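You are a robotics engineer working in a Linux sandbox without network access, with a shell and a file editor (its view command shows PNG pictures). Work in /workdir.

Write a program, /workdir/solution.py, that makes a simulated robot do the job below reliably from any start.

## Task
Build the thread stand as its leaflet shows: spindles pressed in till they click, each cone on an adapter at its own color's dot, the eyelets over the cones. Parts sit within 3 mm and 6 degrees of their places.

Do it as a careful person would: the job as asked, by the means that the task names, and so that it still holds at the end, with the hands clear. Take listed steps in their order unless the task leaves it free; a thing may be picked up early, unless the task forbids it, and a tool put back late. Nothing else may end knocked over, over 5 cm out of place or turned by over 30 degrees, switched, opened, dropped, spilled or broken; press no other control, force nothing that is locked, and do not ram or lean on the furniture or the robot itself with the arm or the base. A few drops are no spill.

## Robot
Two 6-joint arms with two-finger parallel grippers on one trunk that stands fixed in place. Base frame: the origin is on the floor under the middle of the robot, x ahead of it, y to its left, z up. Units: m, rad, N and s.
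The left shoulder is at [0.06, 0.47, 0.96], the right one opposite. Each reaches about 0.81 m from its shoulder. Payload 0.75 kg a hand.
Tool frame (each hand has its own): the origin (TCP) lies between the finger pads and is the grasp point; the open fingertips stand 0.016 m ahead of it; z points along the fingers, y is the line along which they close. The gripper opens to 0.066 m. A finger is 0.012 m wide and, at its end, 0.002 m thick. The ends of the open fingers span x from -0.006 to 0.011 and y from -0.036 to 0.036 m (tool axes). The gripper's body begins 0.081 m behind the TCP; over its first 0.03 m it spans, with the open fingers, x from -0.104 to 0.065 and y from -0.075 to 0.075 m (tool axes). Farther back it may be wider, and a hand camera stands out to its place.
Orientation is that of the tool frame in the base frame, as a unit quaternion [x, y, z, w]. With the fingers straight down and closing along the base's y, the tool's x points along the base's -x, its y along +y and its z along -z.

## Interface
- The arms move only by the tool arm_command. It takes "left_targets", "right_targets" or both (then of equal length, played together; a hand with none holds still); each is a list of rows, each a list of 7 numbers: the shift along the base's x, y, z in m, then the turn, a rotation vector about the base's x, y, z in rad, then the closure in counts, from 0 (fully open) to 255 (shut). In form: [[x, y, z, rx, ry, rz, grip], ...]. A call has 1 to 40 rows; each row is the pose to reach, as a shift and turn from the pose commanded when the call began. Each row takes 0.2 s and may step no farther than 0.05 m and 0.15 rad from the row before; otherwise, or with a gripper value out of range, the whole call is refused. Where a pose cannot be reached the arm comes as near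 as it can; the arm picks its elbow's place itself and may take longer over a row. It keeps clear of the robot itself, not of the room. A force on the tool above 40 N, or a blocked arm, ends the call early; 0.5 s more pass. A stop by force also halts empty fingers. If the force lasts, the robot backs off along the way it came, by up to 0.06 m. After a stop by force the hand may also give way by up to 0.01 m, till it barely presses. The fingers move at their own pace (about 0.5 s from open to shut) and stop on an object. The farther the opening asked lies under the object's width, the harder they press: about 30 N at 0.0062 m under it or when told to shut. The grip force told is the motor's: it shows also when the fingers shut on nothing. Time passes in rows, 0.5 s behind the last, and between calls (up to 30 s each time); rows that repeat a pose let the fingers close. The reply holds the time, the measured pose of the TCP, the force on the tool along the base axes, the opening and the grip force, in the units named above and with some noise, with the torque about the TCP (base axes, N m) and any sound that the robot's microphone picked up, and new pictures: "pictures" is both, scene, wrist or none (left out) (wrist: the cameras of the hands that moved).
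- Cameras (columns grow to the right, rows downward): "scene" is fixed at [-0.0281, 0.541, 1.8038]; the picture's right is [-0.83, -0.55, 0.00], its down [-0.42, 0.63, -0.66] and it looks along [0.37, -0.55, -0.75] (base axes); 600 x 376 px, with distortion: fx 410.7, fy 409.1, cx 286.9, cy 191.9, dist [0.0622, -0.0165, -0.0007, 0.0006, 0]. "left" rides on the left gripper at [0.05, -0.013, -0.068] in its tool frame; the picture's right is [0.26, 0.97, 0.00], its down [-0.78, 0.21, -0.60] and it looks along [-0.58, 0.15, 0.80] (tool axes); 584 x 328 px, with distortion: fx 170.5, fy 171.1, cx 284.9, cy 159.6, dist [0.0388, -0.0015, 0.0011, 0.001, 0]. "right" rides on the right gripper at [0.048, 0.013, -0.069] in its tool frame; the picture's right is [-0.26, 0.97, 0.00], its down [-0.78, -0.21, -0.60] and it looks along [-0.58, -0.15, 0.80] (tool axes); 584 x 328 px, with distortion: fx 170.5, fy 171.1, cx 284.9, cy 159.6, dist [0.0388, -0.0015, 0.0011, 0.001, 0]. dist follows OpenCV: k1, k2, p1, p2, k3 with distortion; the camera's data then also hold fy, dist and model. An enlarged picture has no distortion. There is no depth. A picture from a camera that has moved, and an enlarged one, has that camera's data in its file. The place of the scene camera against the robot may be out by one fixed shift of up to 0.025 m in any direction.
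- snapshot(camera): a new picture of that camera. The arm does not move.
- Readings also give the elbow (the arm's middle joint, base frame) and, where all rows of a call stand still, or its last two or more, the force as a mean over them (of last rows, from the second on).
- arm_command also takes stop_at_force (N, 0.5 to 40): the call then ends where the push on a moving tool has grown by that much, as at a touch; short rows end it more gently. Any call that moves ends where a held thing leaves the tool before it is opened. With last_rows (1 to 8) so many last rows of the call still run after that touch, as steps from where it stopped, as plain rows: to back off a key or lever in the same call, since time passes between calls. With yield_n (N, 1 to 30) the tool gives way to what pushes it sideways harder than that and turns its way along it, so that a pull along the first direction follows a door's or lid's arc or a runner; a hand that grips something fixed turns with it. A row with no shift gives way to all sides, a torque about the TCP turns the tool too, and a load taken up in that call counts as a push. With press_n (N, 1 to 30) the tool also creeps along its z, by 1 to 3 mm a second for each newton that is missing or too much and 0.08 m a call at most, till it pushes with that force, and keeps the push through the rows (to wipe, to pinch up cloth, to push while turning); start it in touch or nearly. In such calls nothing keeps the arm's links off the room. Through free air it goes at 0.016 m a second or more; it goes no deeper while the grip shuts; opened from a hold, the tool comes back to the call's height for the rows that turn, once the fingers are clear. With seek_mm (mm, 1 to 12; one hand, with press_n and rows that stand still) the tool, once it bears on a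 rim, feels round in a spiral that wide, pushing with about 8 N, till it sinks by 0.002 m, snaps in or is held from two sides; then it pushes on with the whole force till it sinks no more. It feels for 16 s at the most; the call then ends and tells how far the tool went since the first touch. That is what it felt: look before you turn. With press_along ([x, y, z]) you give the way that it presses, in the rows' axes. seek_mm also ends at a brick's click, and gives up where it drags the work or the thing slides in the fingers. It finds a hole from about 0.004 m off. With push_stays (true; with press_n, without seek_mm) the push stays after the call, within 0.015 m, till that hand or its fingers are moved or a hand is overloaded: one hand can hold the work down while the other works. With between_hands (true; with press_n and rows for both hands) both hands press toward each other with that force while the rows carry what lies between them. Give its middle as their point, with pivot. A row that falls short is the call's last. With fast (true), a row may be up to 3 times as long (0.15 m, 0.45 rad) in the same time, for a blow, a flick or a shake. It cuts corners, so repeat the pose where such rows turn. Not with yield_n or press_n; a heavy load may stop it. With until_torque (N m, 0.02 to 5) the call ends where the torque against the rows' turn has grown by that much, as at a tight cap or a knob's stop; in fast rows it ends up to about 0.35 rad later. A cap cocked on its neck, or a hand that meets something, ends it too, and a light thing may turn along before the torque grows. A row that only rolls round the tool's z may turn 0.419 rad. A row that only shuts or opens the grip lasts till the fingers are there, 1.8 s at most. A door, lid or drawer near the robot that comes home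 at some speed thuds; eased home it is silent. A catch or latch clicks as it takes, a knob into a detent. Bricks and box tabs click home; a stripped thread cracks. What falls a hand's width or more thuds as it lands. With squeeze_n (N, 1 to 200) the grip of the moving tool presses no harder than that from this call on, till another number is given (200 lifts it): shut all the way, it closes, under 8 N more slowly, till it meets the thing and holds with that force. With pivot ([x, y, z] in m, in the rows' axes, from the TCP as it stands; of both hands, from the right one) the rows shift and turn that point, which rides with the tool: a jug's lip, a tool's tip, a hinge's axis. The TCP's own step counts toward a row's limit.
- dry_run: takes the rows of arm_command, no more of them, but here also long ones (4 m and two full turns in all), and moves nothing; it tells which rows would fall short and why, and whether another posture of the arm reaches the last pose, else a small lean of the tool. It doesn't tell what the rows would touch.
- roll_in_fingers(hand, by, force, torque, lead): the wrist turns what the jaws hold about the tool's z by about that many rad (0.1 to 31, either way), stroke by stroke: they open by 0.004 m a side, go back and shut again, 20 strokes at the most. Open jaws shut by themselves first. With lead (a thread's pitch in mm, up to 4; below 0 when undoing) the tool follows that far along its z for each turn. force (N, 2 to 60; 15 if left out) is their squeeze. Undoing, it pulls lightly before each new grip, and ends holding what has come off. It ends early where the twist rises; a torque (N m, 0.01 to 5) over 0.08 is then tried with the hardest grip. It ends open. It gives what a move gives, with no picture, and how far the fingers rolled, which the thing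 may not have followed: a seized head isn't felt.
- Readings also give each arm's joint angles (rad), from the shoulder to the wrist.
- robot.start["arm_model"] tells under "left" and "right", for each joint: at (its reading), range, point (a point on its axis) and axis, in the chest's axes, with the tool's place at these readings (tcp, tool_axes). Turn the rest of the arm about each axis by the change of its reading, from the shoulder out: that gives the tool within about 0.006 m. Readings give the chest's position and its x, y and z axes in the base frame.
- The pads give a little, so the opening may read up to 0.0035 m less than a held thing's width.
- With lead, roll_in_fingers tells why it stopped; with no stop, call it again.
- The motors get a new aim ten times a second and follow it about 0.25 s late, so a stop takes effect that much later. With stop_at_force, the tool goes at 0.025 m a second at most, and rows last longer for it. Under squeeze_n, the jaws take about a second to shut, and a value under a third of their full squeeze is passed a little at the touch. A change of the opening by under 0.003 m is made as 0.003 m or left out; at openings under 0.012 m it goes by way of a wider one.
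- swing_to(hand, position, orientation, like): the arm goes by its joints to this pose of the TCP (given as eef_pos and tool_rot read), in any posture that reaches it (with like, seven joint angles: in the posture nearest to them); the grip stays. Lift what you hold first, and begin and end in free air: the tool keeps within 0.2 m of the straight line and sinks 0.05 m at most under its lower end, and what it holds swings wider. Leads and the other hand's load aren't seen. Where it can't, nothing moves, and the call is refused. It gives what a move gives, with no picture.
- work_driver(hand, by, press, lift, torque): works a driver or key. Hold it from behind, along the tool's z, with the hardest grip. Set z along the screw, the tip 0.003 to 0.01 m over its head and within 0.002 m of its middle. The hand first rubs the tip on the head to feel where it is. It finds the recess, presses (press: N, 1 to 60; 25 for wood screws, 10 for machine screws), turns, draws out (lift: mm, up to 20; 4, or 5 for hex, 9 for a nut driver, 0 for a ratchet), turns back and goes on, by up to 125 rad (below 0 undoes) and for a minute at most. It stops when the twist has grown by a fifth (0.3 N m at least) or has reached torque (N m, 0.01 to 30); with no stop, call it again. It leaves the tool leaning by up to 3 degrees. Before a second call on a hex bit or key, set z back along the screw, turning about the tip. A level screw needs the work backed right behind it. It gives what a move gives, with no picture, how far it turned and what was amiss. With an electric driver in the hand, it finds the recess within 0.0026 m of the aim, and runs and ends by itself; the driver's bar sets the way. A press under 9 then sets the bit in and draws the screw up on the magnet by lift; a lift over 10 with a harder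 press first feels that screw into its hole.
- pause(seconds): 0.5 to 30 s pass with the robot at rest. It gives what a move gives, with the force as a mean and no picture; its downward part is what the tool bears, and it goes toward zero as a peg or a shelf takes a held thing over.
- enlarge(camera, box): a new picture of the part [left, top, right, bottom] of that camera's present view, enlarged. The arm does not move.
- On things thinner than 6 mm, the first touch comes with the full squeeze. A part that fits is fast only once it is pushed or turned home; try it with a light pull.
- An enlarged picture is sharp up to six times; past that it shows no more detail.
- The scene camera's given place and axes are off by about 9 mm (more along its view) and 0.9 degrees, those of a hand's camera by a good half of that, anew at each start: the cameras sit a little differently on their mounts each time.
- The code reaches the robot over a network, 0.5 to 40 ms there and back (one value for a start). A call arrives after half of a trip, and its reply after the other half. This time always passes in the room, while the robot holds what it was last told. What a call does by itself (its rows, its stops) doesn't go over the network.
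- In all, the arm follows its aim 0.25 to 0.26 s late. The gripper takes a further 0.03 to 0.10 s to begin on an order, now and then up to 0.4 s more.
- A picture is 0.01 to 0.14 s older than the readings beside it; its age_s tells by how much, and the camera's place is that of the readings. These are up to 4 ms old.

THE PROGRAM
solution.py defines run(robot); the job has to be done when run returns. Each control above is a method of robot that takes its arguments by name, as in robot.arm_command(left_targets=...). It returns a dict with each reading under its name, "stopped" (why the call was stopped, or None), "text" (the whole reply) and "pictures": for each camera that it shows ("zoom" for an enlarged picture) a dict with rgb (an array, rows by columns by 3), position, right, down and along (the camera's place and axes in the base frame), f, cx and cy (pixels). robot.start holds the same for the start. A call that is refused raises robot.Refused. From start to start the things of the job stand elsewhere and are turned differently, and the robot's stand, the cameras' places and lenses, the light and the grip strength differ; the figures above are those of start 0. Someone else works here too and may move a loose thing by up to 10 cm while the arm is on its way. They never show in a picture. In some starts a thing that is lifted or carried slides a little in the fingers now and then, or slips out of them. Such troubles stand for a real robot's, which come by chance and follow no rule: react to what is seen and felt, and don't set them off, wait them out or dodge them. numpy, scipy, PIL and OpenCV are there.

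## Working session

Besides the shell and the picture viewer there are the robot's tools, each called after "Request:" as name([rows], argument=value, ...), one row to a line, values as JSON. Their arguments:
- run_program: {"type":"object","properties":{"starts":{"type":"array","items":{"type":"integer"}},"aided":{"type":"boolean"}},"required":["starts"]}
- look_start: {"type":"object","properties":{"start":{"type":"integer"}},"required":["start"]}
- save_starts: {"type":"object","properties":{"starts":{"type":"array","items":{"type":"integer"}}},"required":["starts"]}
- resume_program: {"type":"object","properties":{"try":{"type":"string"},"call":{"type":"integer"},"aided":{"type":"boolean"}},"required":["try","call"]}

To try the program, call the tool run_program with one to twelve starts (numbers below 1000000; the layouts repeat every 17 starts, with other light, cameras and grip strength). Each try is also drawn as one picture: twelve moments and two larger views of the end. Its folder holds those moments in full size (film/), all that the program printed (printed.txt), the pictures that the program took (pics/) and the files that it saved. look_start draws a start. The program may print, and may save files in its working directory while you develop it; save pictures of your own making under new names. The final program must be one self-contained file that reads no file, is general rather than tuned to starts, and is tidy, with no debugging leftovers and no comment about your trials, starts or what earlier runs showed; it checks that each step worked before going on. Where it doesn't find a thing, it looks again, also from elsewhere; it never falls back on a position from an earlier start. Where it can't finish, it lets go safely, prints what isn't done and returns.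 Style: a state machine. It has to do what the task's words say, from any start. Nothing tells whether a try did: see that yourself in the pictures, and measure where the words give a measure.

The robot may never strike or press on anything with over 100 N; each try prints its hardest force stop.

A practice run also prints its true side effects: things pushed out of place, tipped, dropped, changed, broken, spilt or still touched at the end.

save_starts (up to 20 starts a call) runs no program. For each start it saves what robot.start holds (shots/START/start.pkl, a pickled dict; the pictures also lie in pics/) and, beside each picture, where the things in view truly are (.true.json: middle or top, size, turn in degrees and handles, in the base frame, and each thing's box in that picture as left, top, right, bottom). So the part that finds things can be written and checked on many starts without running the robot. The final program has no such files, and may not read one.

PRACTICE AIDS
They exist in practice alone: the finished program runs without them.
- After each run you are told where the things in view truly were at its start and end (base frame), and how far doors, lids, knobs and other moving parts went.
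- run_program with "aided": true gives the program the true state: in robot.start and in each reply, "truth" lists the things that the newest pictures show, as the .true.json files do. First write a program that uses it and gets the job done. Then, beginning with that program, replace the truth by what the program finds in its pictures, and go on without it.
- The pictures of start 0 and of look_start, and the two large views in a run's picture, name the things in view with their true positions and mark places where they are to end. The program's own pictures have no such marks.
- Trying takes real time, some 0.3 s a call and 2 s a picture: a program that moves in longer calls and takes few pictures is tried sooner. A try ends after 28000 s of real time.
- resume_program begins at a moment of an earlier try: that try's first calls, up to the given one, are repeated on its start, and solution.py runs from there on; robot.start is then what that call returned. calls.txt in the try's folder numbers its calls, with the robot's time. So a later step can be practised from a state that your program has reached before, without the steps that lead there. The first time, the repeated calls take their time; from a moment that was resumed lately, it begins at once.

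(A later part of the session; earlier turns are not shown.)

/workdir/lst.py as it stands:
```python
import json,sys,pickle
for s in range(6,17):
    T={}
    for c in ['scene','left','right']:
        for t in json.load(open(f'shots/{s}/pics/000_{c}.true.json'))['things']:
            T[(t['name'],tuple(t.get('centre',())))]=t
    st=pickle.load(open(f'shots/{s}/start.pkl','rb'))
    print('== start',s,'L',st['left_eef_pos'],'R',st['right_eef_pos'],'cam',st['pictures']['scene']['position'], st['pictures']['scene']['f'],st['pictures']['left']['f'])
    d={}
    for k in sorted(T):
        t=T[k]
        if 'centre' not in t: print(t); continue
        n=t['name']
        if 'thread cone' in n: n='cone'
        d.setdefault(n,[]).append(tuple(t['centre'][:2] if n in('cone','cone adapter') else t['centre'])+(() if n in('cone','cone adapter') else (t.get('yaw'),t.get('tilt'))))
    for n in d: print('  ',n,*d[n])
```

View /workdir/v/m1.png

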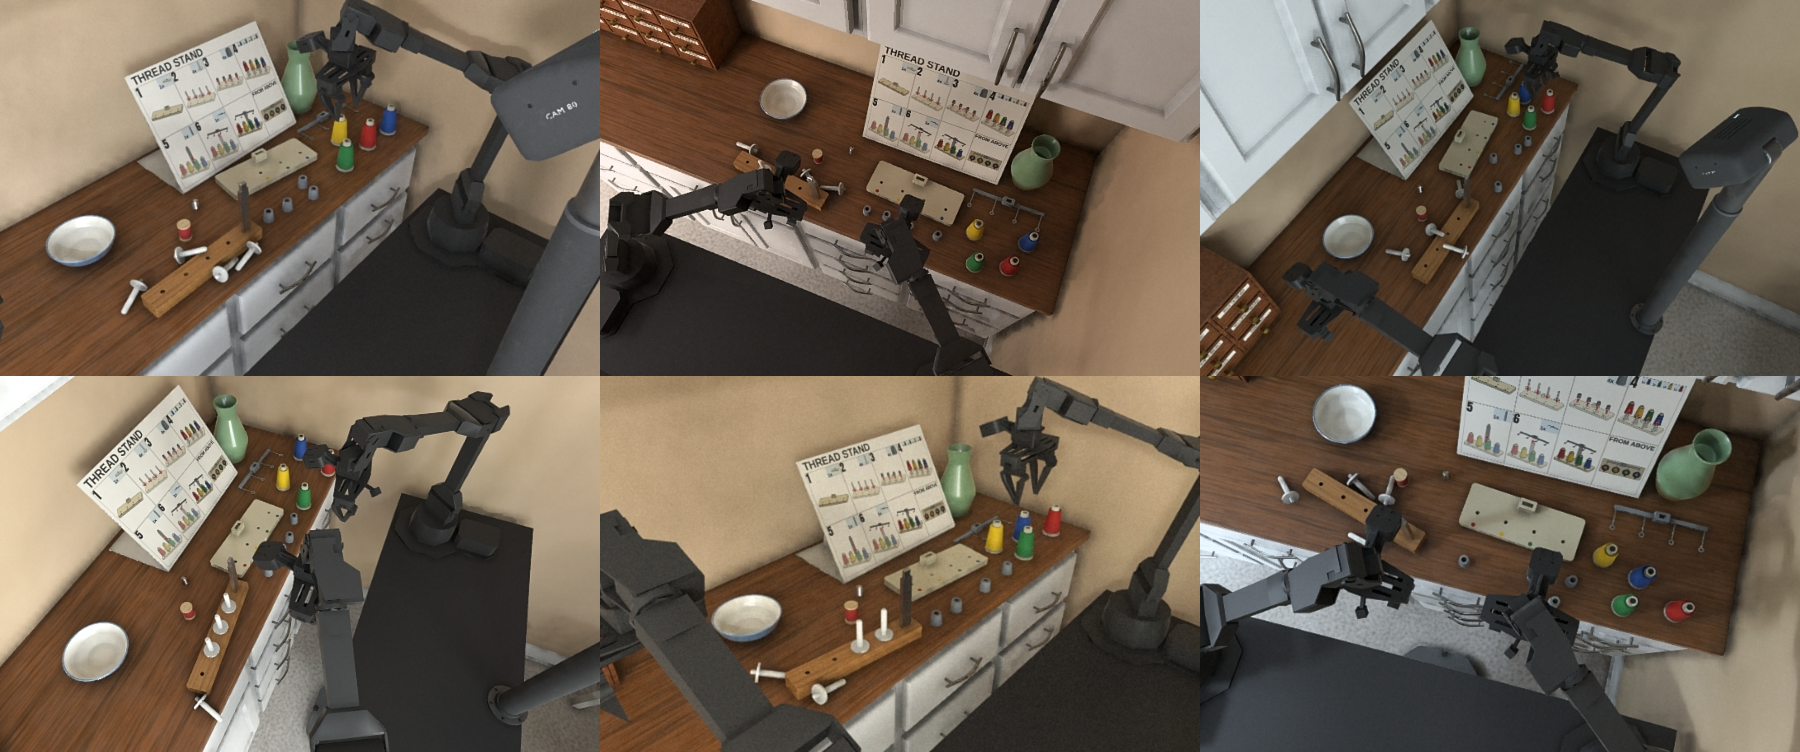

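View /workdir/v/m2.png

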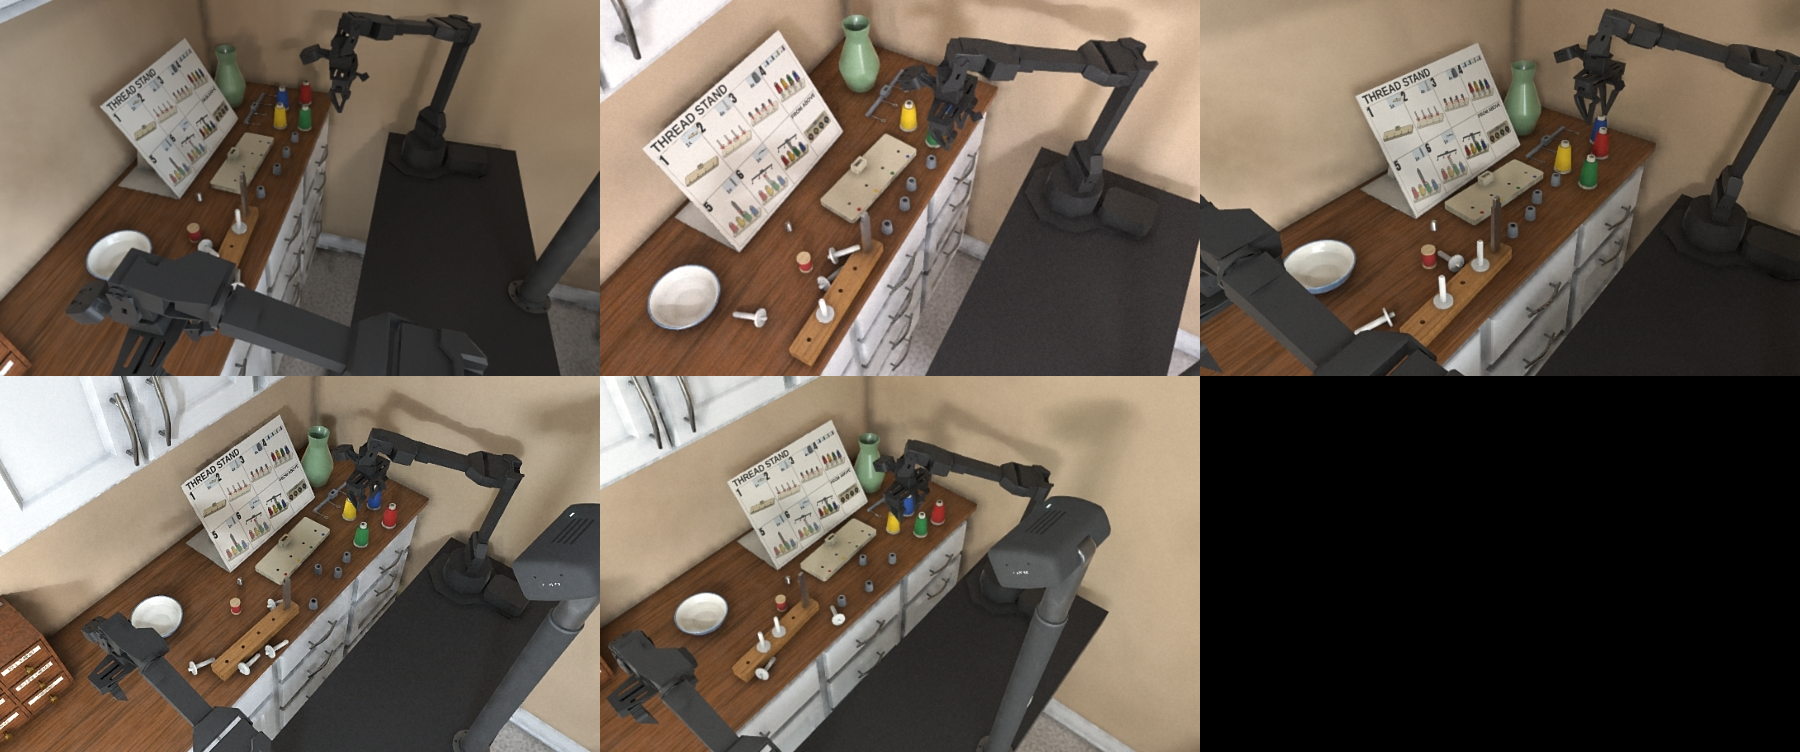

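```bash
cd /workdir; cat > solution.py <<'E'
import numpy as np, cv2, pickle
def run(robot):
    def z(name, cam, box):
        r=robot.enlarge(camera=cam, box=box)
        p=r['pictures']['zoom']
        print(name,{a:(b if a!='rgb' else b.shape) for a,b in p.items()})
        cv2.imwrite(name+'.png',p['rgb'][...,::-1])
        return r
    r=z('leaf','scene',[255,35,445,195])
    print(r['text'])
    print({k:v for k,v in r.items() if k not in('pictures','text')})
    z('l1','scene',[260,45,360,110])
    z('l2','scene',[340,65,440,130])
    z('l3','scene',[255,95,355,160])
    z('l4','scene',[330,120,430,185])
    z('base','scene',[260,155,370,230])
    z('bar','scene',[355,180,455,280])
E
```

```text
(no output)
```

Request:
run_program(starts=[7], aided=true)

```text
start 7: the program ran to its end; ended at 0 s after 7 calls; force stops 0; side effects: none; picture: runs/003_start7/film.png
truly, at the start (base frame, m): thread stand base middle [0.534, -0.19, 0.928], turned -93.0 degrees; cone adapter middle [0.432, -0.085, 0.922], turned 37.0 degrees; red thread cone middle [0.426, -0.5, 0.95], turned -23.0 degrees; cone adapter middle [0.438, -0.142, 0.922], turned 59.0 degrees; yellow thread cone middle [0.488, -0.384, 0.95], turned -16.0 degrees; cone adapter middle [0.432, -0.213, 0.922], turned 114.0 degrees; green thread cone middle [0.402, -0.413, 0.95], turned 25.0 degrees; cone adapter middle [0.437, -0.293, 0.922], turned 73.0 degrees; blue thread cone middle [0.509, -0.528, 0.95], turned -156.0 degrees; flat mast middle [0.412, 0.06, 0.994], turned -96.0 degrees; thread guide bar middle [0.587, -0.445, 0.917], turned -90.0 degrees; cone spindle middle [0.482, 0.316, 0.922], turned 12.0 degrees; cone spindle middle [0.43, 0.229, 0.963], turned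 -96.0 degrees; cone spindle middle [0.459, 0.101, 0.922], turned -46.0 degrees; cone spindle middle [0.458, 0.032, 0.922], turned 146.0 degrees; spindle rack middle [0.424, 0.177, 0.923], turned -96.0 degrees
truly, at the end (base frame, m): thread stand base middle [0.534, -0.19, 0.928], turned -93.0 degrees; cone adapter middle [0.432, -0.085, 0.922], turned 37.0 degrees; red thread cone middle [0.426, -0.5, 0.95], turned -23.0 degrees; cone adapter middle [0.438, -0.142, 0.922], turned 59.0 degrees; yellow thread cone middle [0.488, -0.384, 0.95], turned -16.0 degrees; cone adapter middle [0.432, -0.213, 0.922], turned 114.0 degrees; green thread cone middle [0.402, -0.413, 0.95], turned 25.0 degrees; cone adapter middle [0.437, -0.293, 0.922], turned 73.0 degrees; blue thread cone middle [0.509, -0.528, 0.95], turned -156.0 degrees; flat mast middle [0.412, 0.06, 0.994], turned -96.0 degrees; thread guide bar middle [0.587, -0.445, 0.917], turned -90.0 degrees; cone spindle middle [0.482, 0.316, 0.922], turned 12.0 degrees; cone spindle middle [0.43, 0.229, 0.963], turned -96.0 degrees; cone spindle middle [0.459, 0.101, 0.922], turned -46.0 degrees; cone spindle middle [0.458, 0.032, 0.922], turned 146.0 degrees; spindle rack middle [0.424, 0.177, 0.923], turned -96.0 degrees
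ntre': [0.587, -0.445, 0.917], 'size': [0.21, 0.063, 0.016], 'yaw': -90.0, 'tilt': 0, 'foot_top_z': [0.909, 0.925]}, {'name': 'cone spindle', 'centre': [0.482, 0.316, 0.922], 'size': [0.036, 0.036, 0.075], 'yaw': 12.0, 'tilt': 102, 'foot_top_z': [0.889, 0.954]}, {'name': 'cone spindle', 'centre': [0.43, 0.229, 0.963], 'size': [0.036, 0.036, 0.075], 'yaw': -96.0, 'tilt': 0, 'foot_top_z': [0.926, 1.001]}, {'name': 'cone spindle', 'centre': [0.459, 0.101, 0.922], 'size': [0.036, 0.036, 0.075], 'yaw': -46.0, 'tilt': 102, 'foot_top_z': [0.889, 0.954]}, {'name': 'cone spindle', 'centre': [0.458, 0.032, 0.922], 'size': [0.036, 0.036, 0.075], 'yaw': 146.0, 'tilt': 102, 'foot_top_z': [0.893, 0.95]}, {'name': 'spindle rack', 'centre': [0.424, 0.177, 0.923], 'size': [0.29, 0.048, 0.028], 'yaw': -96.0, 'tilt': 0, 'foot_top_z': [0.909, 0.937]}]}
l1 {'position': array([ 8.0000e-04, -3.1780e-01,  2.3027e+00]), 'right': array([ 0.3693, -0.9293,  0.    ]), 'down': array([-0.8654, -0.3438, -0.3646]), 'along': array([ 0.3388,  0.1346, -0.9312]), 'f': 2987.2, 'cx': 166.0, 'cy': 853.2, 'age_s': 0.028, 'rgb': (377, 600, 3)}
l2 {'position': array([ 8.0000e-04, -3.1780e-01,  2.3027e+00]), 'right': array([ 0.3693, -0.9293,  0.    ]), 'down': array([-0.8654, -0.3438, -0.3646]), 'along': array([ 0.3388,  0.1346, -0.9312]), 'f': 2968.3, 'cx': -292.6, 'cy': 733.1, 'age_s': 0.024, 'rgb': (377, 600, 3)}
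l3 {'position': array([ 8.0000e-04, -3.1780e-01,  2.3027e+00]), 'right': array([ 0.3693, -0.9293,  0.    ]), 'down': array([-0.8654, -0.3438, -0.3646]), 'along': array([ 0.3388,  0.1346, -0.9312]), 'f': 2972.1, 'cx': 195.3, 'cy': 561.4, 'age_s': 0.034, 'rgb': (377, 600, 3)}
l4 {'position': array([ 8.0000e-04, -3.1780e-01,  2.3027e+00]), 'right': array([ 0.3693, -0.9293,  0.    ]), 'down': array([-0.8654, -0.3438, -0.3646]), 'along': array([ 0.3388,  0.1346, -0.9312]), 'f': 2964.6, 'cx': -235.3, 'cy': 416.0, 'age_s': 0.031, 'rgb': (377, 600, 3)}
base {'position': array([ 8.0000e-04, -3.1780e-01,  2.3027e+00]), 'right': array([ 0.3693, -0.9293,  0.    ]), 'down': array([-0.8654, -0.3438, -0.3646]), 'along': array([ 0.3388,  0.1346, -0.9312]), 'f': 2568.8, 'cx': 159.8, 'cy': 185.3, 'age_s': 0.051, 'rgb': (377, 600, 3)}
bar {'position': array([ 8.0000e-04, -3.1780e-01,  2.3027e+00]), 'right': array([ 0.3693, -0.9293,  0.    ]), 'down': array([-0.8654, -0.3438, -0.3646]), 'along': array([ 0.3388,  0.1346, -0.9312]), 'f': 1929.3, 'cx': -141.6, 'cy': 44.7, 'age_s': 0.048, 'rgb': (377, 600, 3)}
```

```bash
cd /workdir; ls -R runs/003_start7 | head -50; cat runs/003_start7/calls.txt; head -c 2500 runs/003_start7/printed.txt; cd runs/003_start7; python3 -c "
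import cv2,numpy as np,glob
f=lambda n: cv2.imread(glob.glob('**/'+n+'.png',recursive=True)[0])
m=np.vstack([np.hstack([f('leaf'),f('l1'),f('l2')]),np.hstack([f('l3'),f('l4'),f('base')])])
cv2.imwrite('/workdir/v/a.png',m)"
```

```text
runs/003_start7:
bar.png
base.png
calls.txt
film
film.png
l1.png
l2.png
l3.png
l4.png
leaf.png
pics
printed.txt
solution.py

runs/003_start7/film:
00_0s.png
01_0s.png
02_0s.png
03_0s.png
04_0s.png
05_0s.png
06_0s.png
07_0s.png
08_0s.png
09_0s.png
10_0s.png
11_0s.png

runs/003_start7/pics:
000_left.json
000_left.png
000_right.json
000_right.png
000_scene.json
000_scene.png
001_zoom.json
001_zoom.png
002_zoom.json
002_zoom.png
003_zoom.json
003_zoom.png
004_zoom.json
004_zoom.png
005_zoom.json
005_zoom.png
006_zoom.json
006_zoom.png
007_zoom.json
007_zoom.png
1 0.0 s enlarge
2 0.1 s enlarge
3 0.1 s enlarge
4 0.1 s enlarge
5 0.1 s enlarge
6 0.1 s enlarge
7 0.2 s enlarge
leaf {'position': array([ 8.0000e-04, -3.1780e-01,  2.3027e+00]), 'right': array([ 0.3693, -0.9293,  0.    ]), 'down': array([-0.8654, -0.3438, -0.3646]), 'along': array([ 0.3388,  0.1346, -0.9312]), 'f': 1210.9, 'cx': 152.1, 'cy': 369.1, 'age_s': 0.041, 'rgb': (377, 600, 3)}
2.36 times; it has an f, cx and cy of its own
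{'stopped': None, '2.36 times; it has an f, cx and cy of its own': '', 'truth': [{'name': 'thread stand base', 'centre': [0.534, -0.19, 0.928], 'size': [0.264, 0.1, 0.038], 'yaw': -93.0, 'tilt': 0, 'foot_top_z': [0.909, 0.947]}, {'name': 'cone adapter', 'centre': [0.432, -0.085, 0.922], 'size': [0.025, 0.025, 0.026], 'yaw': 37.0, 'tilt': 0, 'foot_top_z': [0.909, 0.935]}, {'name': 'red thread cone', 'centre': [0.426, -0.5, 0.95], 'size': [0.046, 0.046, 0.082], 'yaw': -23.0, 'tilt': 0, 'foot_top_z': [0.909, 0.991]}, {'name': 'cone adapter', 'centre': [0.438, -0.142, 0.922], 'size': [0.025, 0.025, 0.026], 'yaw': 59.0, 'tilt': 0, 'foot_top_z': [0.909, 0.935]}, {'name': 'yellow thread cone', 'centre': [0.488, -0.384, 0.95], 'size': [0.046, 0.046, 0.082], 'yaw': -16.0, 'tilt': 0, 'foot_top_z': [0.909, 0.991]}, {'name': 'cone adapter', 'centre': [0.432, -0.213, 0.922], 'size': [0.025, 0.025, 0.026], 'yaw': 114.0, 'tilt': 0, 'foot_top_z': [0.909, 0.935]}, {'name': 'green thread cone', 'centre': [0.402, -0.413, 0.95], 'size': [0.046, 0.046, 0.082], 'yaw': 25.0, 'tilt': 0, 'foot_top_z': [0.909, 0.991]}, {'name': 'cone adapter', 'centre': [0.437, -0.293, 0.922], 'size': [0.025, 0.025, 0.026], 'yaw': 73.0, 'tilt': 0, 'foot_top_z': [0.909, 0.935]}, {'name': 'blue thread cone', 'centre': [0.509, -0.528, 0.95], 'size': [0.046, 0.046, 0.082], 'yaw': -156.0, 'tilt': 0, 'foot_top_z': [0.909, 0.991]}, {'name': 'flat mast', 'centre': [0.412, 0.06, 0.994], 'size': [0.024, 0.008, 0.158], 'yaw': -96.0, 'tilt': 0, 'foot_top_z': [0.915, 1.073]}, {'name': 'thread guide bar', 'centre': [0.587, -0.445, 0.917], 'size': [0.21, 0.063, 0.016], 'yaw': -90.0, 'tilt': 0, 'foot_top_z': [0.909, 0.925]}, {'name': 'cone spindle', 'centre': [0.482, 0.316, 0.922], 'size': [0.036, 0.036, 0.075], 'yaw': 12.0, 'tilt':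 102, 'foot_top_z': [0.889, 0.954]}, {'name': 'cone spindle', 'centre': [0.43, 0.229, 0.963], 'size': [0.036, 0.036, 0.075], 'yaw': -96.0, 'tilt': 0, 'foot_top_z': [0.926, 1.001]}, {'name': 'cone spindle', 'centre': [0.459, 0.101, 0.922], 'size': [0.036, 0.036, 0.075], 'yaw': -46.0, 'tilt': 102, 'foot_top_z': [0.889, 0.954]}, {'name': 'cone spindle', 'centre': [0.458, 0
```

View /workdir/v/a.png

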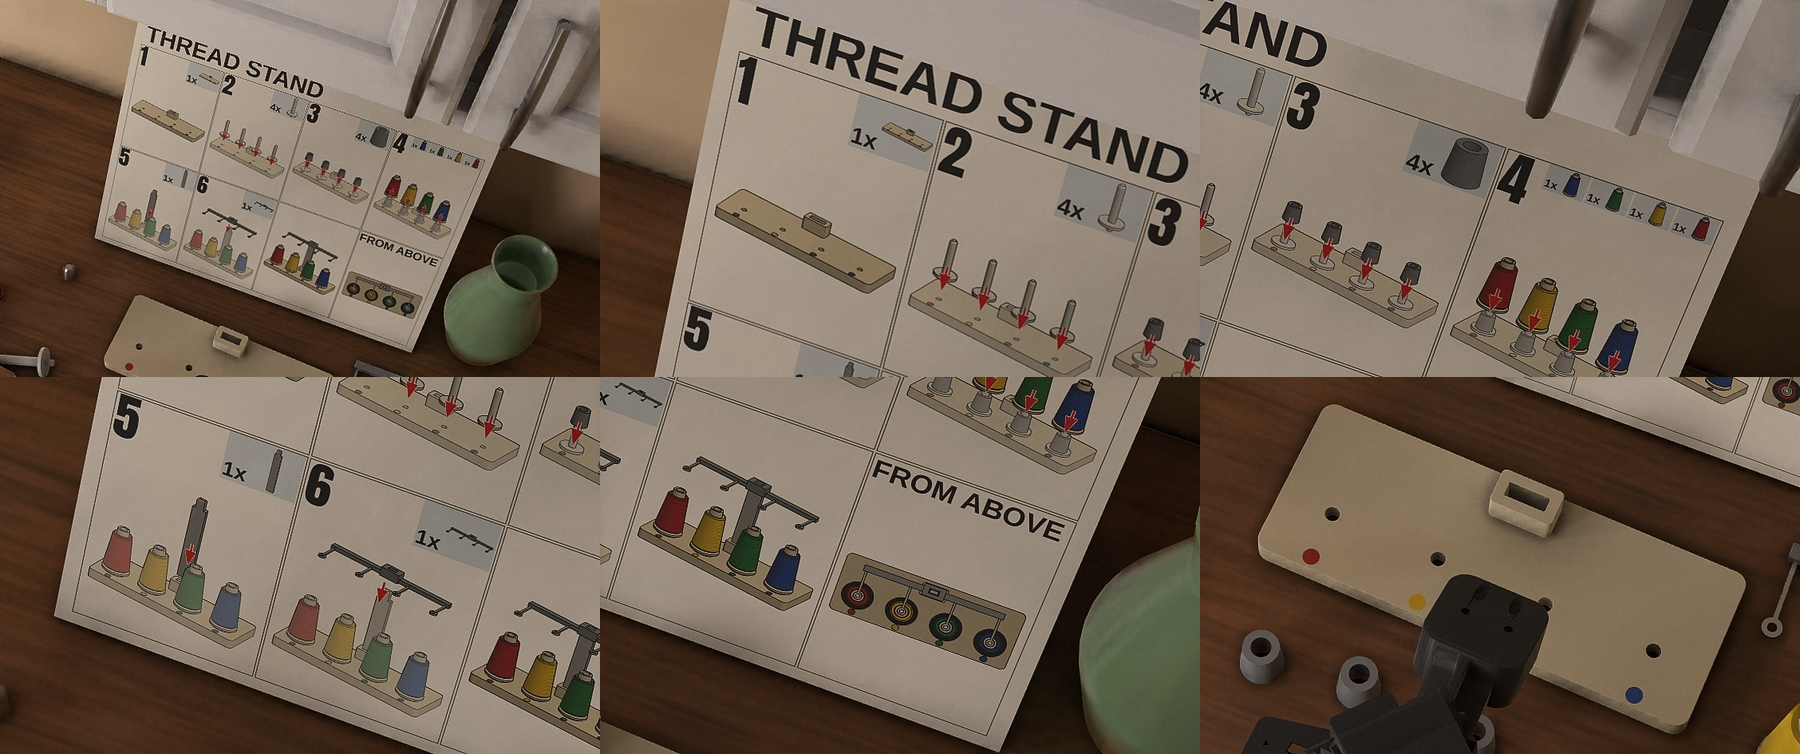

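```bash
cd /workdir; cat > solution.py <<'E'
import numpy as np, cv2, pickle, os, time
from scipy.spatial.transform import Rotation as Ro
D0=np.diag([-1.,1,-1])
def ori(az,tilt,roll=0):
    return (Ro.from_euler('z',az,degrees=True)*Ro.from_euler('y',-tilt,degrees=True)).as_matrix()@D0@Ro.from_euler('z',roll,degrees=True).as_matrix()
def run(robot):
    print(os.getcwd(), os.path.exists('/workdir/lst.py'), os.cpu_count())
    S=dict(robot.start)
    log=[]
    def pose(h): return np.array(S[h+'_eef_pos']),Ro.from_quat(S[h+'_tool_rot']).as_matrix()
    def go(h,p,R,g=0,verbose=False,**kw):
        p0,R0=pose(h)
        d=np.array(p)-p0; w=Ro.from_matrix(R@R0.T).as_rotvec()
        n=int(max(np.linalg.norm(d)/.04,np.linalg.norm(w)/.12,1))+1
        rows=[list(d*(i+1)/n)+list(w*(i+1)/n)+[g] for i in range(n)]
        t=time.time()
        r=robot.arm_command(**{h+'_targets':rows},**kw)
        S.update(r)
        p1,R1=pose(h)
        print('go',h,n,'err',np.round((p1-p)*1000,1),np.round(np.degrees(Ro.from_matrix(R1@R.T).as_rotvec()),2),r['stopped'],'t',r['t'],'wall',round(time.time()-t,2))
        if verbose: print(r['text']); print([k for k in r])
        return r
    def z(name, cam, box):
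        t=time.time()
        r=robot.enlarge(camera=cam, box=box)
        p=r['pictures']['zoom']
        log.append((name,dict(S,pictures=None),p))
        print(name,p['rgb'].shape,p['f'],'wall',round(time.time()-t,2))
        cv2.imwrite(name+'.png',p['rgb'][...,::-1])
    def snap(name,cam):
        t=time.time()
        r=robot.snapshot(camera=cam); p=r['pictures'][cam]
        log.append((name,dict(S,pictures=None),p))
        print(name,'wall',round(time.time()-t,2))
        cv2.imwrite(name+'.png',p['rgb'][...,::-1])
    go('right',[.47,-.19,1.05],ori(0,0),verbose=True)
    go('right',[.47,-.19,1.05],ori(0,0))
    go('right',[.47,-.19,1.05],ori(0,0))
    snap('r0','right'); z('r0z','right',[180,60,400,200])
    go('left',[.42,.25,1.03],ori(0,0))
    go('left',[.42,.25,1.03],ori(0,0))
    snap('l0','left'); z('l0z','left',[180,30,400,170])
    go('right',[.50,-.45,1.07],ori(0,0))
    go('right',[.53,-.45,1.06],ori(0,0))
    snap('r1','right'); z('r1z','right',[180,60,400,200])
    snap('s','scene')
    print(robot.dry_run(right_targets=[[0.2,0.3,0,0,0,0,0]])['text'])
    pickle.dump(log,open('log.pkl','wb'))
E
```

```text
(no output)
```

Request:
run_program(starts=[7])

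```text
start 7: the program ran to its end; ended at 9 s after 15 calls; force stops 0; side effects: none; picture: runs/004_start7/film.png
truly, at the start (base frame, m): thread stand base middle [0.534, -0.19, 0.928], turned -93.0 degrees; cone adapter middle [0.432, -0.085, 0.922], turned 37.0 degrees; red thread cone middle [0.426, -0.5, 0.95], turned -23.0 degrees; cone adapter middle [0.438, -0.142, 0.922], turned 59.0 degrees; yellow thread cone middle [0.488, -0.384, 0.95], turned -16.0 degrees; cone adapter middle [0.432, -0.213, 0.922], turned 114.0 degrees; green thread cone middle [0.402, -0.413, 0.95], turned 25.0 degrees; cone adapter middle [0.437, -0.293, 0.922], turned 73.0 degrees; blue thread cone middle [0.509, -0.528, 0.95], turned -156.0 degrees; flat mast middle [0.412, 0.06, 0.994], turned -96.0 degrees; thread guide bar middle [0.587, -0.445, 0.917], turned -90.0 degrees; cone spindle middle [0.482, 0.316, 0.922], turned 12.0 degrees; cone spindle middle [0.43, 0.229, 0.963], turned -96.0 degrees; cone spindle middle [0.459, 0.101, 0.922], turned -46.0 degrees; cone spindle middle [0.458, 0.032, 0.922], turned 146.0 degrees; spindle rack middle [0.424, 0.177, 0.923], turned -96.0 degrees
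truly, at the end (base frame, m): thread stand base middle [0.534, -0.19, 0.928], turned -93.0 degrees; cone adapter middle [0.432, -0.085, 0.922], turned 37.0 degrees; red thread cone middle [0.426, -0.5, 0.95], turned -23.0 degrees; cone adapter middle [0.438, -0.142, 0.922], turned 59.0 degrees; yellow thread cone middle [0.488, -0.384, 0.95], turned -16.0 degrees; cone adapter middle [0.432, -0.213, 0.922], turned 114.0 degrees; green thread cone middle [0.402, -0.413, 0.95], turned 25.0 degrees; cone adapter middle [0.437, -0.293, 0.922], turned 73.0 degrees; blue thread cone middle [0.509, -0.528, 0.95], turned -156.0 degrees; flat mast middle [0.412, 0.06, 0.994], turned -96.0 degrees; thread guide bar middle [0.587, -0.445, 0.917], turned -90.0 degrees; cone spindle middle [0.482, 0.316, 0.922], turned 12.0 degrees; cone spindle middle [0.43, 0.229, 0.963], turned -96.0 degrees; cone spindle middle [0.459, 0.101, 0.922], turned -46.0 degrees; cone spindle middle [0.458, 0.032, 0.922], turned 146.0 degrees; spindle rack middle [0.424, 0.177, 0.923], turned -96.0 degrees
/workdir/runs/004_start7 True 2
go right 6 err [-5.1  1.9 -2.6] [-0.23  0.57 -0.34] None t 1.7 wall 1.06
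t: 1.7
left_eef_pos: [0.2805, 0.0733, 1.1214]
left_tool_rot: [0.003, 1.0, 0.01, -0.007]
left_force: [-0.6, 1.3, -0.5]
left_ft_torque: [-0.07, -0.07, 0.0]
left_grip_width: 0.066
left_gripper_force: 0.0
left_joint angles: [1.063, 0.44, 0.0, 0.738, 0.003, 1.988, 1.058]
left_elbow: [0.1481, 0.3109, 1.2058]
right_eef_pos: [0.4649, -0.1881, 1.0474]
right_tool_rot: [0.003, 1.0, -0.002, -0.005]
right_force: [-7.8, -4.9, -3.6]
right_ft_torque: [0.03, -0.02, -0.05]
right_grip_width: 0.066
right_gripper_force: 0.1
right_joint angles: [0.607, 0.52, 0.0, 0.86, 0.003, 1.77, 0.613]
right_elbow: [0.225, -0.3552, 1.1911]
right joints allow a turn about the tool's z of: [2.443, -3.665]
chest position: [0.0001, 0.0, 0.9599]
chest axes: [[1.0, 0.0, 0.0], [0.0, 1.0, 0.0], [0.0, 0.0, 1.0]]
['stopped', 'text', 't', 'left_eef_pos', 'left_tool_rot', 'left_force', 'left_ft_torque', 'left_grip_width', 'left_gripper_force', 'left_joint angles', 'left_elbow', 'right_eef_pos', 'right_tool_rot', 'right_force', 'right_ft_torque', 'right_grip_width', 'right_gripper_force', 'right_joint angles', 'right_elbow', "right joints allow a turn about the tool's z of", 'chest position', 'chest axes', 'pictures']
go right 2 err [ 1.  -0.2 -0.3] [0.34 0.   0.23] None t 2.6 wall 0.56
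go right 2 err [ 1.9 -0.7 -0.2] [ 0.11 -0.23  0.23] None t 3.6 wall 0.53
r0 wall 0.45
r0z (327, 584, 3) 403.7 wall 0.36
go left 7 err [ 0.6 -0.1  1.7] [-0.34  0.23  0.23] None t 5.5 wall 1.12
go left 2 err [-0.1  0.4 -2.2] [-0.34  0.57  0.11] None t 6.4 wall 0.71
l0 wall 0.39
l0z (327, 584, 3) 407.0 wall 0.31
go right 7 err [ 0.  -3.3 -3.8] [ 0.11  1.38 -0.57] None t 8.4 wall 1.14
go right 2 err [-2.3 -1.3  5.1] [ 0.34 -0.8  -0.34] None t 9.3 wall 0.55
r1 wall 0.42
r1z (327, 584, 3) 403.7 wall 0.32
s wall 0.4
right hand would fall short: row 1 (row 1: the arm is stretched; short by 0.274 m and 0.0 rad; no clear posture reaches the last pose from here)
```

```bash
cd /workdir; cat > mont.py <<'E'
import cv2,numpy as np,sys,glob,os
def montage(files,out,cols=3,scale=1.0):
    ims=[cv2.imread(f) for f in files]
    H=max(i.shape[0] for i in ims);W=max(i.shape[1] for i in ims)
    c=[]
    for f,i in zip(files,ims):
        b=np.zeros((H,W,3),np.uint8); b[:i.shape[0],:i.shape[1]]=i
        cv2.putText(b,os.path.basename(f)[:-4],(4,14),0,.5,(0,255,255),1); c.append(b)
    while len(c)%cols:c.append(np.zeros((H,W,3),np.uint8))
    m=np.vstack([np.hstack(c[k:k+cols]) for k in range(0,len(c),cols)])
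    if scale!=1:m=cv2.resize(m,None,fx=scale,fy=scale,interpolation=cv2.INTER_AREA)
    cv2.imwrite(out,m)
if __name__=='__main__':
    montage(sys.argv[3:],'/workdir/v/a.png',int(sys.argv[1]),float(sys.argv[2]))
E
cd runs/004_start7; python3 ../../mont.py 3 1 r0.png l0.png r1.png r0z.png l0z.png r1z.png
```

```text
(no output)
```

View /workdir/v/a.png

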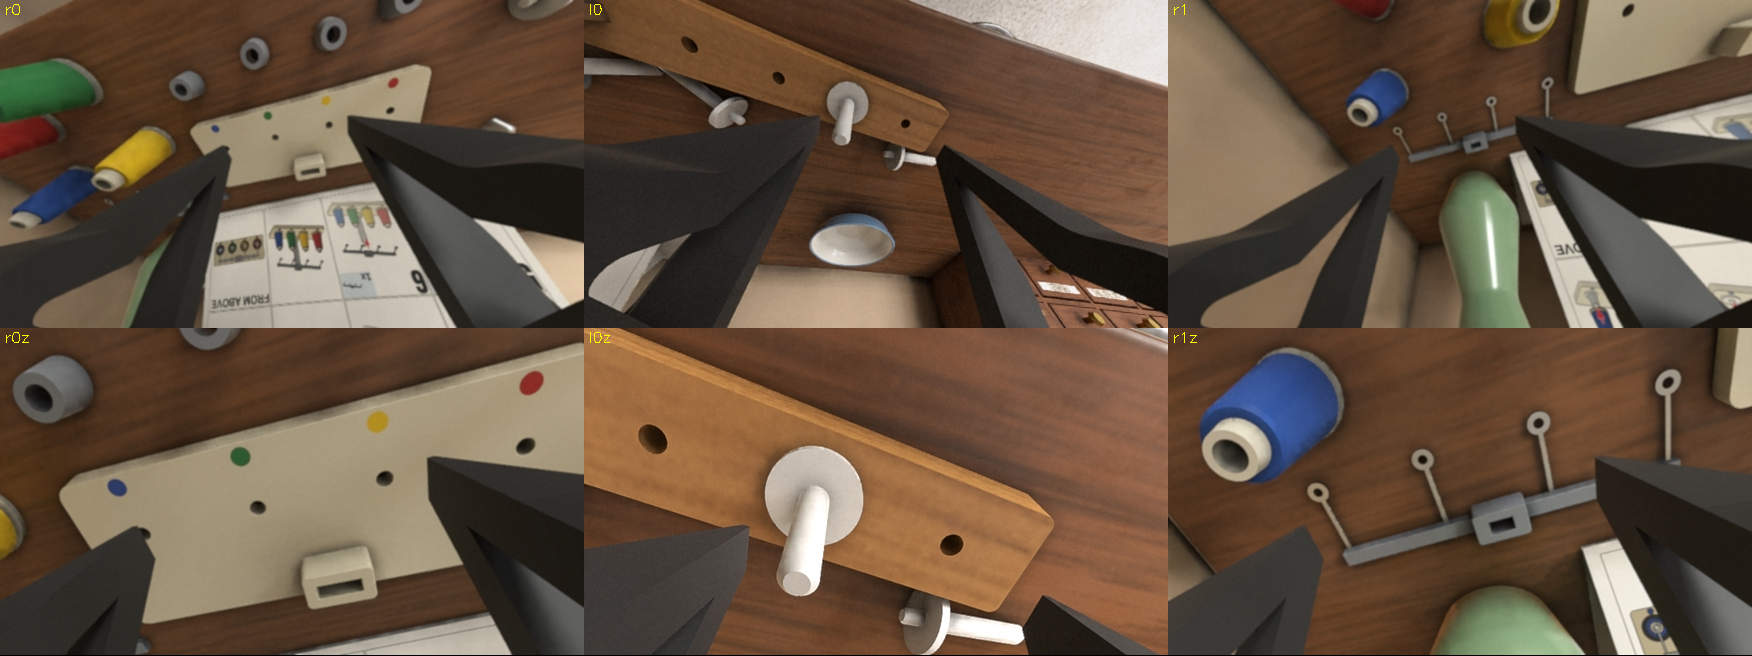

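```bash
cd /workdir; mkdir -p dev; cat > dev/xl.py <<'E'
"""exploration helpers"""
import numpy as np, cv2, pickle, os, time
from scipy.spatial.transform import Rotation as Ro
D0=np.diag([-1.,1,-1])
def ori(az,tilt,roll=0):
    return (Ro.from_euler('z',az,degrees=True)*Ro.from_euler('y',-tilt,degrees=True)).as_matrix()@D0@Ro.from_euler('z',roll,degrees=True).as_matrix()
class X:
    def __init__(s,robot):
        s.r=robot; s.S=dict(robot.start); s.log=[]; s.g={'left':0,'right':0}
    def pose(s,h): return np.array(s.S[h+'_eef_pos']),Ro.from_quat(s.S[h+'_tool_rot']).as_matrix()
    def go(s,h,p,R=None,g=None,verbose=False,step=.04,**kw):
        p0,R0=s.pose(h)
        if R is None:R=R0
        if g is not None: s.g[h]=g
        d=np.array(p)-p0; w=Ro.from_matrix(R@R0.T).as_rotvec()
        n=int(max(np.linalg.norm(d)/step,np.linalg.norm(w)/.12,1))+1
        rows=[list(d*(i+1)/n)+list(w*(i+1)/n)+[s.g[h]] for i in range(n)]
        r=s.r.arm_command(**{h+'_targets':rows},**kw)
        s.S.update(r)
        p1,R1=s.pose(h)
        print('go',h,n,'err',np.round((p1-p)*1000,1),np.round(np.degrees(Ro.from_matrix(R1@R.T).as_rotvec()),2),r['stopped'],'F',r[h+'_force'],'w',r[h+'_grip_width'],'q',r[h+'_joint angles'])
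        if verbose: print(r['text'])
        return r
    def keep(s,name,cam,p):
        s.log.append((name,cam,{k:v for k,v in s.S.items() if k!='pictures'},p))
        cv2.imwrite(name+'.png',p['rgb'][...,::-1])
    def z(s,name,cam,box):
        p=s.r.enlarge(camera=cam, box=[int(b) for b in box])['pictures']['zoom']; s.keep(name,cam,p); return p
    def snap(s,name,cam):
        r=s.r.snapshot(camera=cam); p=r['pictures'][cam]; s.keep(name,cam,p); return p
    def zat(s,name,cam,P,w,pic=None):
        p=pic or s.r.snapshot(camera=cam)['pictures'][cam]
        d=np.array(P)-p['position']; zc=d@p['along']
        u=p['cx']+p['f']*(d@p['right'])/zc; v=p['cy']+p['f']*(d@p['down'])/zc
        H,W=p['rgb'].shape[:2]; h=w*H/W
        u=np.clip(u,w/2,W-w/2); v=np.clip(v,h/2,H-h/2)
        return s.z(name,cam,[u-w/2,v-h/2,u+w/2,v+h/2])
    def save(s): pickle.dump(s.log,open('log.pkl','wb'))
E
cat > solution.py <<'E'
import sys; sys.path.insert(0,'/workdir/dev')
from xl import *
def run(robot):
    x=X(robot)
    x.go('left',[.25,.35,1.15],ori(0,0),pictures='none')
    x.go('right',[.25,-.6,1.15],ori(0,0),pictures='none')
    p=x.snap('s','scene')
    for n,P,w in [('base',[.534,-.19,.92],120),('base1',[.534,-.12,.92],70),('base2',[.534,-.26,.92],70),('bar',[.587,-.445,.917],100),('rack',[.424,.177,.93],130),('mast',[.412,.06,.98],70),('ad',[.435,-.11,.92],50),('cone',[.488,-.384,.95],60),('sp',[.482,.316,.922],50)]:
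        x.zat('s_'+n,'scene',P,w,p)
    x.go('left',[.30,.30,1.05],ori(-20,45),pictures='none')
    x.go('left',[.33,.28,1.0],ori(-20,55),pictures='none')
    p=x.snap('l0','left'); x.zat('l0_sp','left',[.43,.229,.963],200,p); x.zat('l0_sp2','left',[.482,.316,.922],120,p)
    x.go('left',[.30,.15,1.05],ori(-30,55),pictures='none')
    p=x.snap('l1','left'); x.zat('l1_mast','left',[.412,.06,.994],300,p); x.zat('l1_mast2','left',[.412,.06,1.06],100,p)
    x.go('left',[.3,.35,1.15],ori(0,0),pictures='none')
    x.go('right',[.28,-.42,1.1],ori(0,30),pictures='none')
    x.go('right',[.33,-.3,1.0],ori(20,50),pictures='none')
    p=x.snap('r0','right'); x.zat('r0_ad','right',[.437,-.293,.922],100,p); x.zat('r0_cone','right',[.402,-.413,.95],200,p); x.zat('r0_sock','right',[.56,-.19,.93],100,p)
    x.save()
E
```

```text
(no output)
```

Request:
run_program(starts=[7])

```text
start 7: the program ran to its end; ended at 15 s after 28 calls; force stops 1, the hardest at 42 N; side effects: none; picture: runs/005_start7/film.png
truly, at the start (base frame, m): thread stand base middle [0.534, -0.19, 0.928], turned -93.0 degrees; cone adapter middle [0.432, -0.085, 0.922], turned 37.0 degrees; red thread cone middle [0.426, -0.5, 0.95], turned -23.0 degrees; cone adapter middle [0.438, -0.142, 0.922], turned 59.0 degrees; yellow thread cone middle [0.488, -0.384, 0.95], turned -16.0 degrees; cone adapter middle [0.432, -0.213, 0.922], turned 114.0 degrees; green thread cone middle [0.402, -0.413, 0.95], turned 25.0 degrees; cone adapter middle [0.437, -0.293, 0.922], turned 73.0 degrees; blue thread cone middle [0.509, -0.528, 0.95], turned -156.0 degrees; flat mast middle [0.412, 0.06, 0.994], turned -96.0 degrees; thread guide bar middle [0.587, -0.445, 0.917], turned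 -90.0 degrees; cone spindle middle [0.482, 0.316, 0.922], turned 12.0 degrees; cone spindle middle [0.43, 0.229, 0.963], turned -96.0 degrees; cone spindle middle [0.459, 0.101, 0.922], turned -46.0 degrees; cone spindle middle [0.458, 0.032, 0.922], turned 146.0 degrees; spindle rack middle [0.424, 0.177, 0.923], turned -96.0 degrees
truly, at the end (base frame, m): thread stand base middle [0.534, -0.19, 0.928], turned -93.0 degrees; cone adapter middle [0.432, -0.085, 0.922], turned 37.0 degrees; red thread cone middle [0.426, -0.5, 0.95], turned -23.0 degrees; cone adapter middle [0.438, -0.142, 0.922], turned 59.0 degrees; yellow thread cone middle [0.488, -0.384, 0.95], turned -16.0 degrees; cone adapter middle [0.432, -0.213, 0.922], turned 114.0 degrees; green thread cone middle [0.402, -0.413, 0.95], turned 25.0 degrees; cone adapter middle [0.437, -0.293, 0.922], turned 73.0 degrees; blue thread cone middle [0.509, -0.528, 0.95], turned -156.0 degrees; flat mast middle [0.412, 0.06, 0.994], turned -96.0 degrees; thread guide bar middle [0.587, -0.445, 0.917], turned -90.0 degrees; cone spindle middle [0.482, 0.316, 0.922], turned 12.0 degrees; cone spindle middle [0.43, 0.229, 0.963], turned -96.0 degrees; cone spindle middle [0.459, 0.101, 0.922], turned -46.0 degrees; cone spindle middle [0.458, 0.032, 0.922], turned 146.0 degrees; spindle rack middle [0.424, 0.177, 0.923], turned -96.0 degrees
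go left 7 err [0.2 1.9 7. ] [-0.46 -0.11  0.34] None F [2.3, -1.7, 3.8] w 0.066 q [0.55, -0.396, 0.0, 1.639, 0.009, 1.895, 0.557]
go right 10 err [ 1.  26.5 -1.9] [1.49 0.23 1.03] stopped in row 10 (right hand): the force on the tool passed its limit at 42 N (the readings are from after the stop); the commanded pose is now the measured one F [0.8, 0.0, 1.7] w 0.066 q [-0.515, -0.414, 0.0, 1.682, 0.023, 1.888, -0.529]
go left 8 err [-0.3  1.6 -1.2] [0.05 0.35 0.17] None F [3.5, -2.0, 2.2] w 0.066 q [0.843, -0.653, 0.0, 2.37, -0.499, 0.775, 0.74]
go left 2 err [ 0.2 -1.7  5.5] [-0.67 -0.09 -0.22] None F [0.7, -1.3, 2.4] w 0.066 q [0.853, -0.501, 0.0, 2.529, -1.117, 0.45, 1.384]
go left 4 err [  1.    6.2 -10. ] [ 0.78 -0.36 -0.01] None F [-0.9, 3.4, -2.3] w 0.066 q [1.171, -0.279, 0.0, 2.225, -1.031, 0.623, 1.335]
go left 10 err [-3.1 -7.4  5.5] [0.   0.   0.34] None F [-3.5, 0.8, -4.0] w 0.066 q [0.494, -0.253, 0.0, 1.52, 0.0, 1.874, 0.499]
go right 5 err [-2.7 -2.6  0.9] [-0.3   0.45 -0.2 ] None F [2.6, 0.7, 2.8] w 0.066 q [0.387, -0.77, 0.0, 2.147, -0.199, 1.292, 0.398]
go right 5 err [ 2.3 -2.1  2.8] [ 0.21 -0.24 -0.75] None F [0.6, -0.4, 2.3] w 0.066 q [0.744, -0.539, 0.0, 2.512, -0.773, 0.452, 0.991]
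```

```bash
cd /workdir; cd runs/005_start7; python3 ../../mont.py 3 1 s_base.png s_base1.png s_base2.png s_bar.png s_rack.png s_mast.png s_ad.png s_cone.png s_sp.png; cp /workdir/v/a.png /workdir/v/b.png;  python3 ../../mont.py 3 1 l0.png l0_sp.png l0_sp2.png l1_mast.png l1_mast2.png r0.png r0_ad.png r0_cone.png r0_sock.png; ls film
```

```text
00_0s.png
01_0s.png
02_5s.png
03_5s.png
04_5s.png
05_5s.png
06_12s.png
07_12s.png
08_12s.png
09_12s.png
10_15s.png
11_15s.png
```

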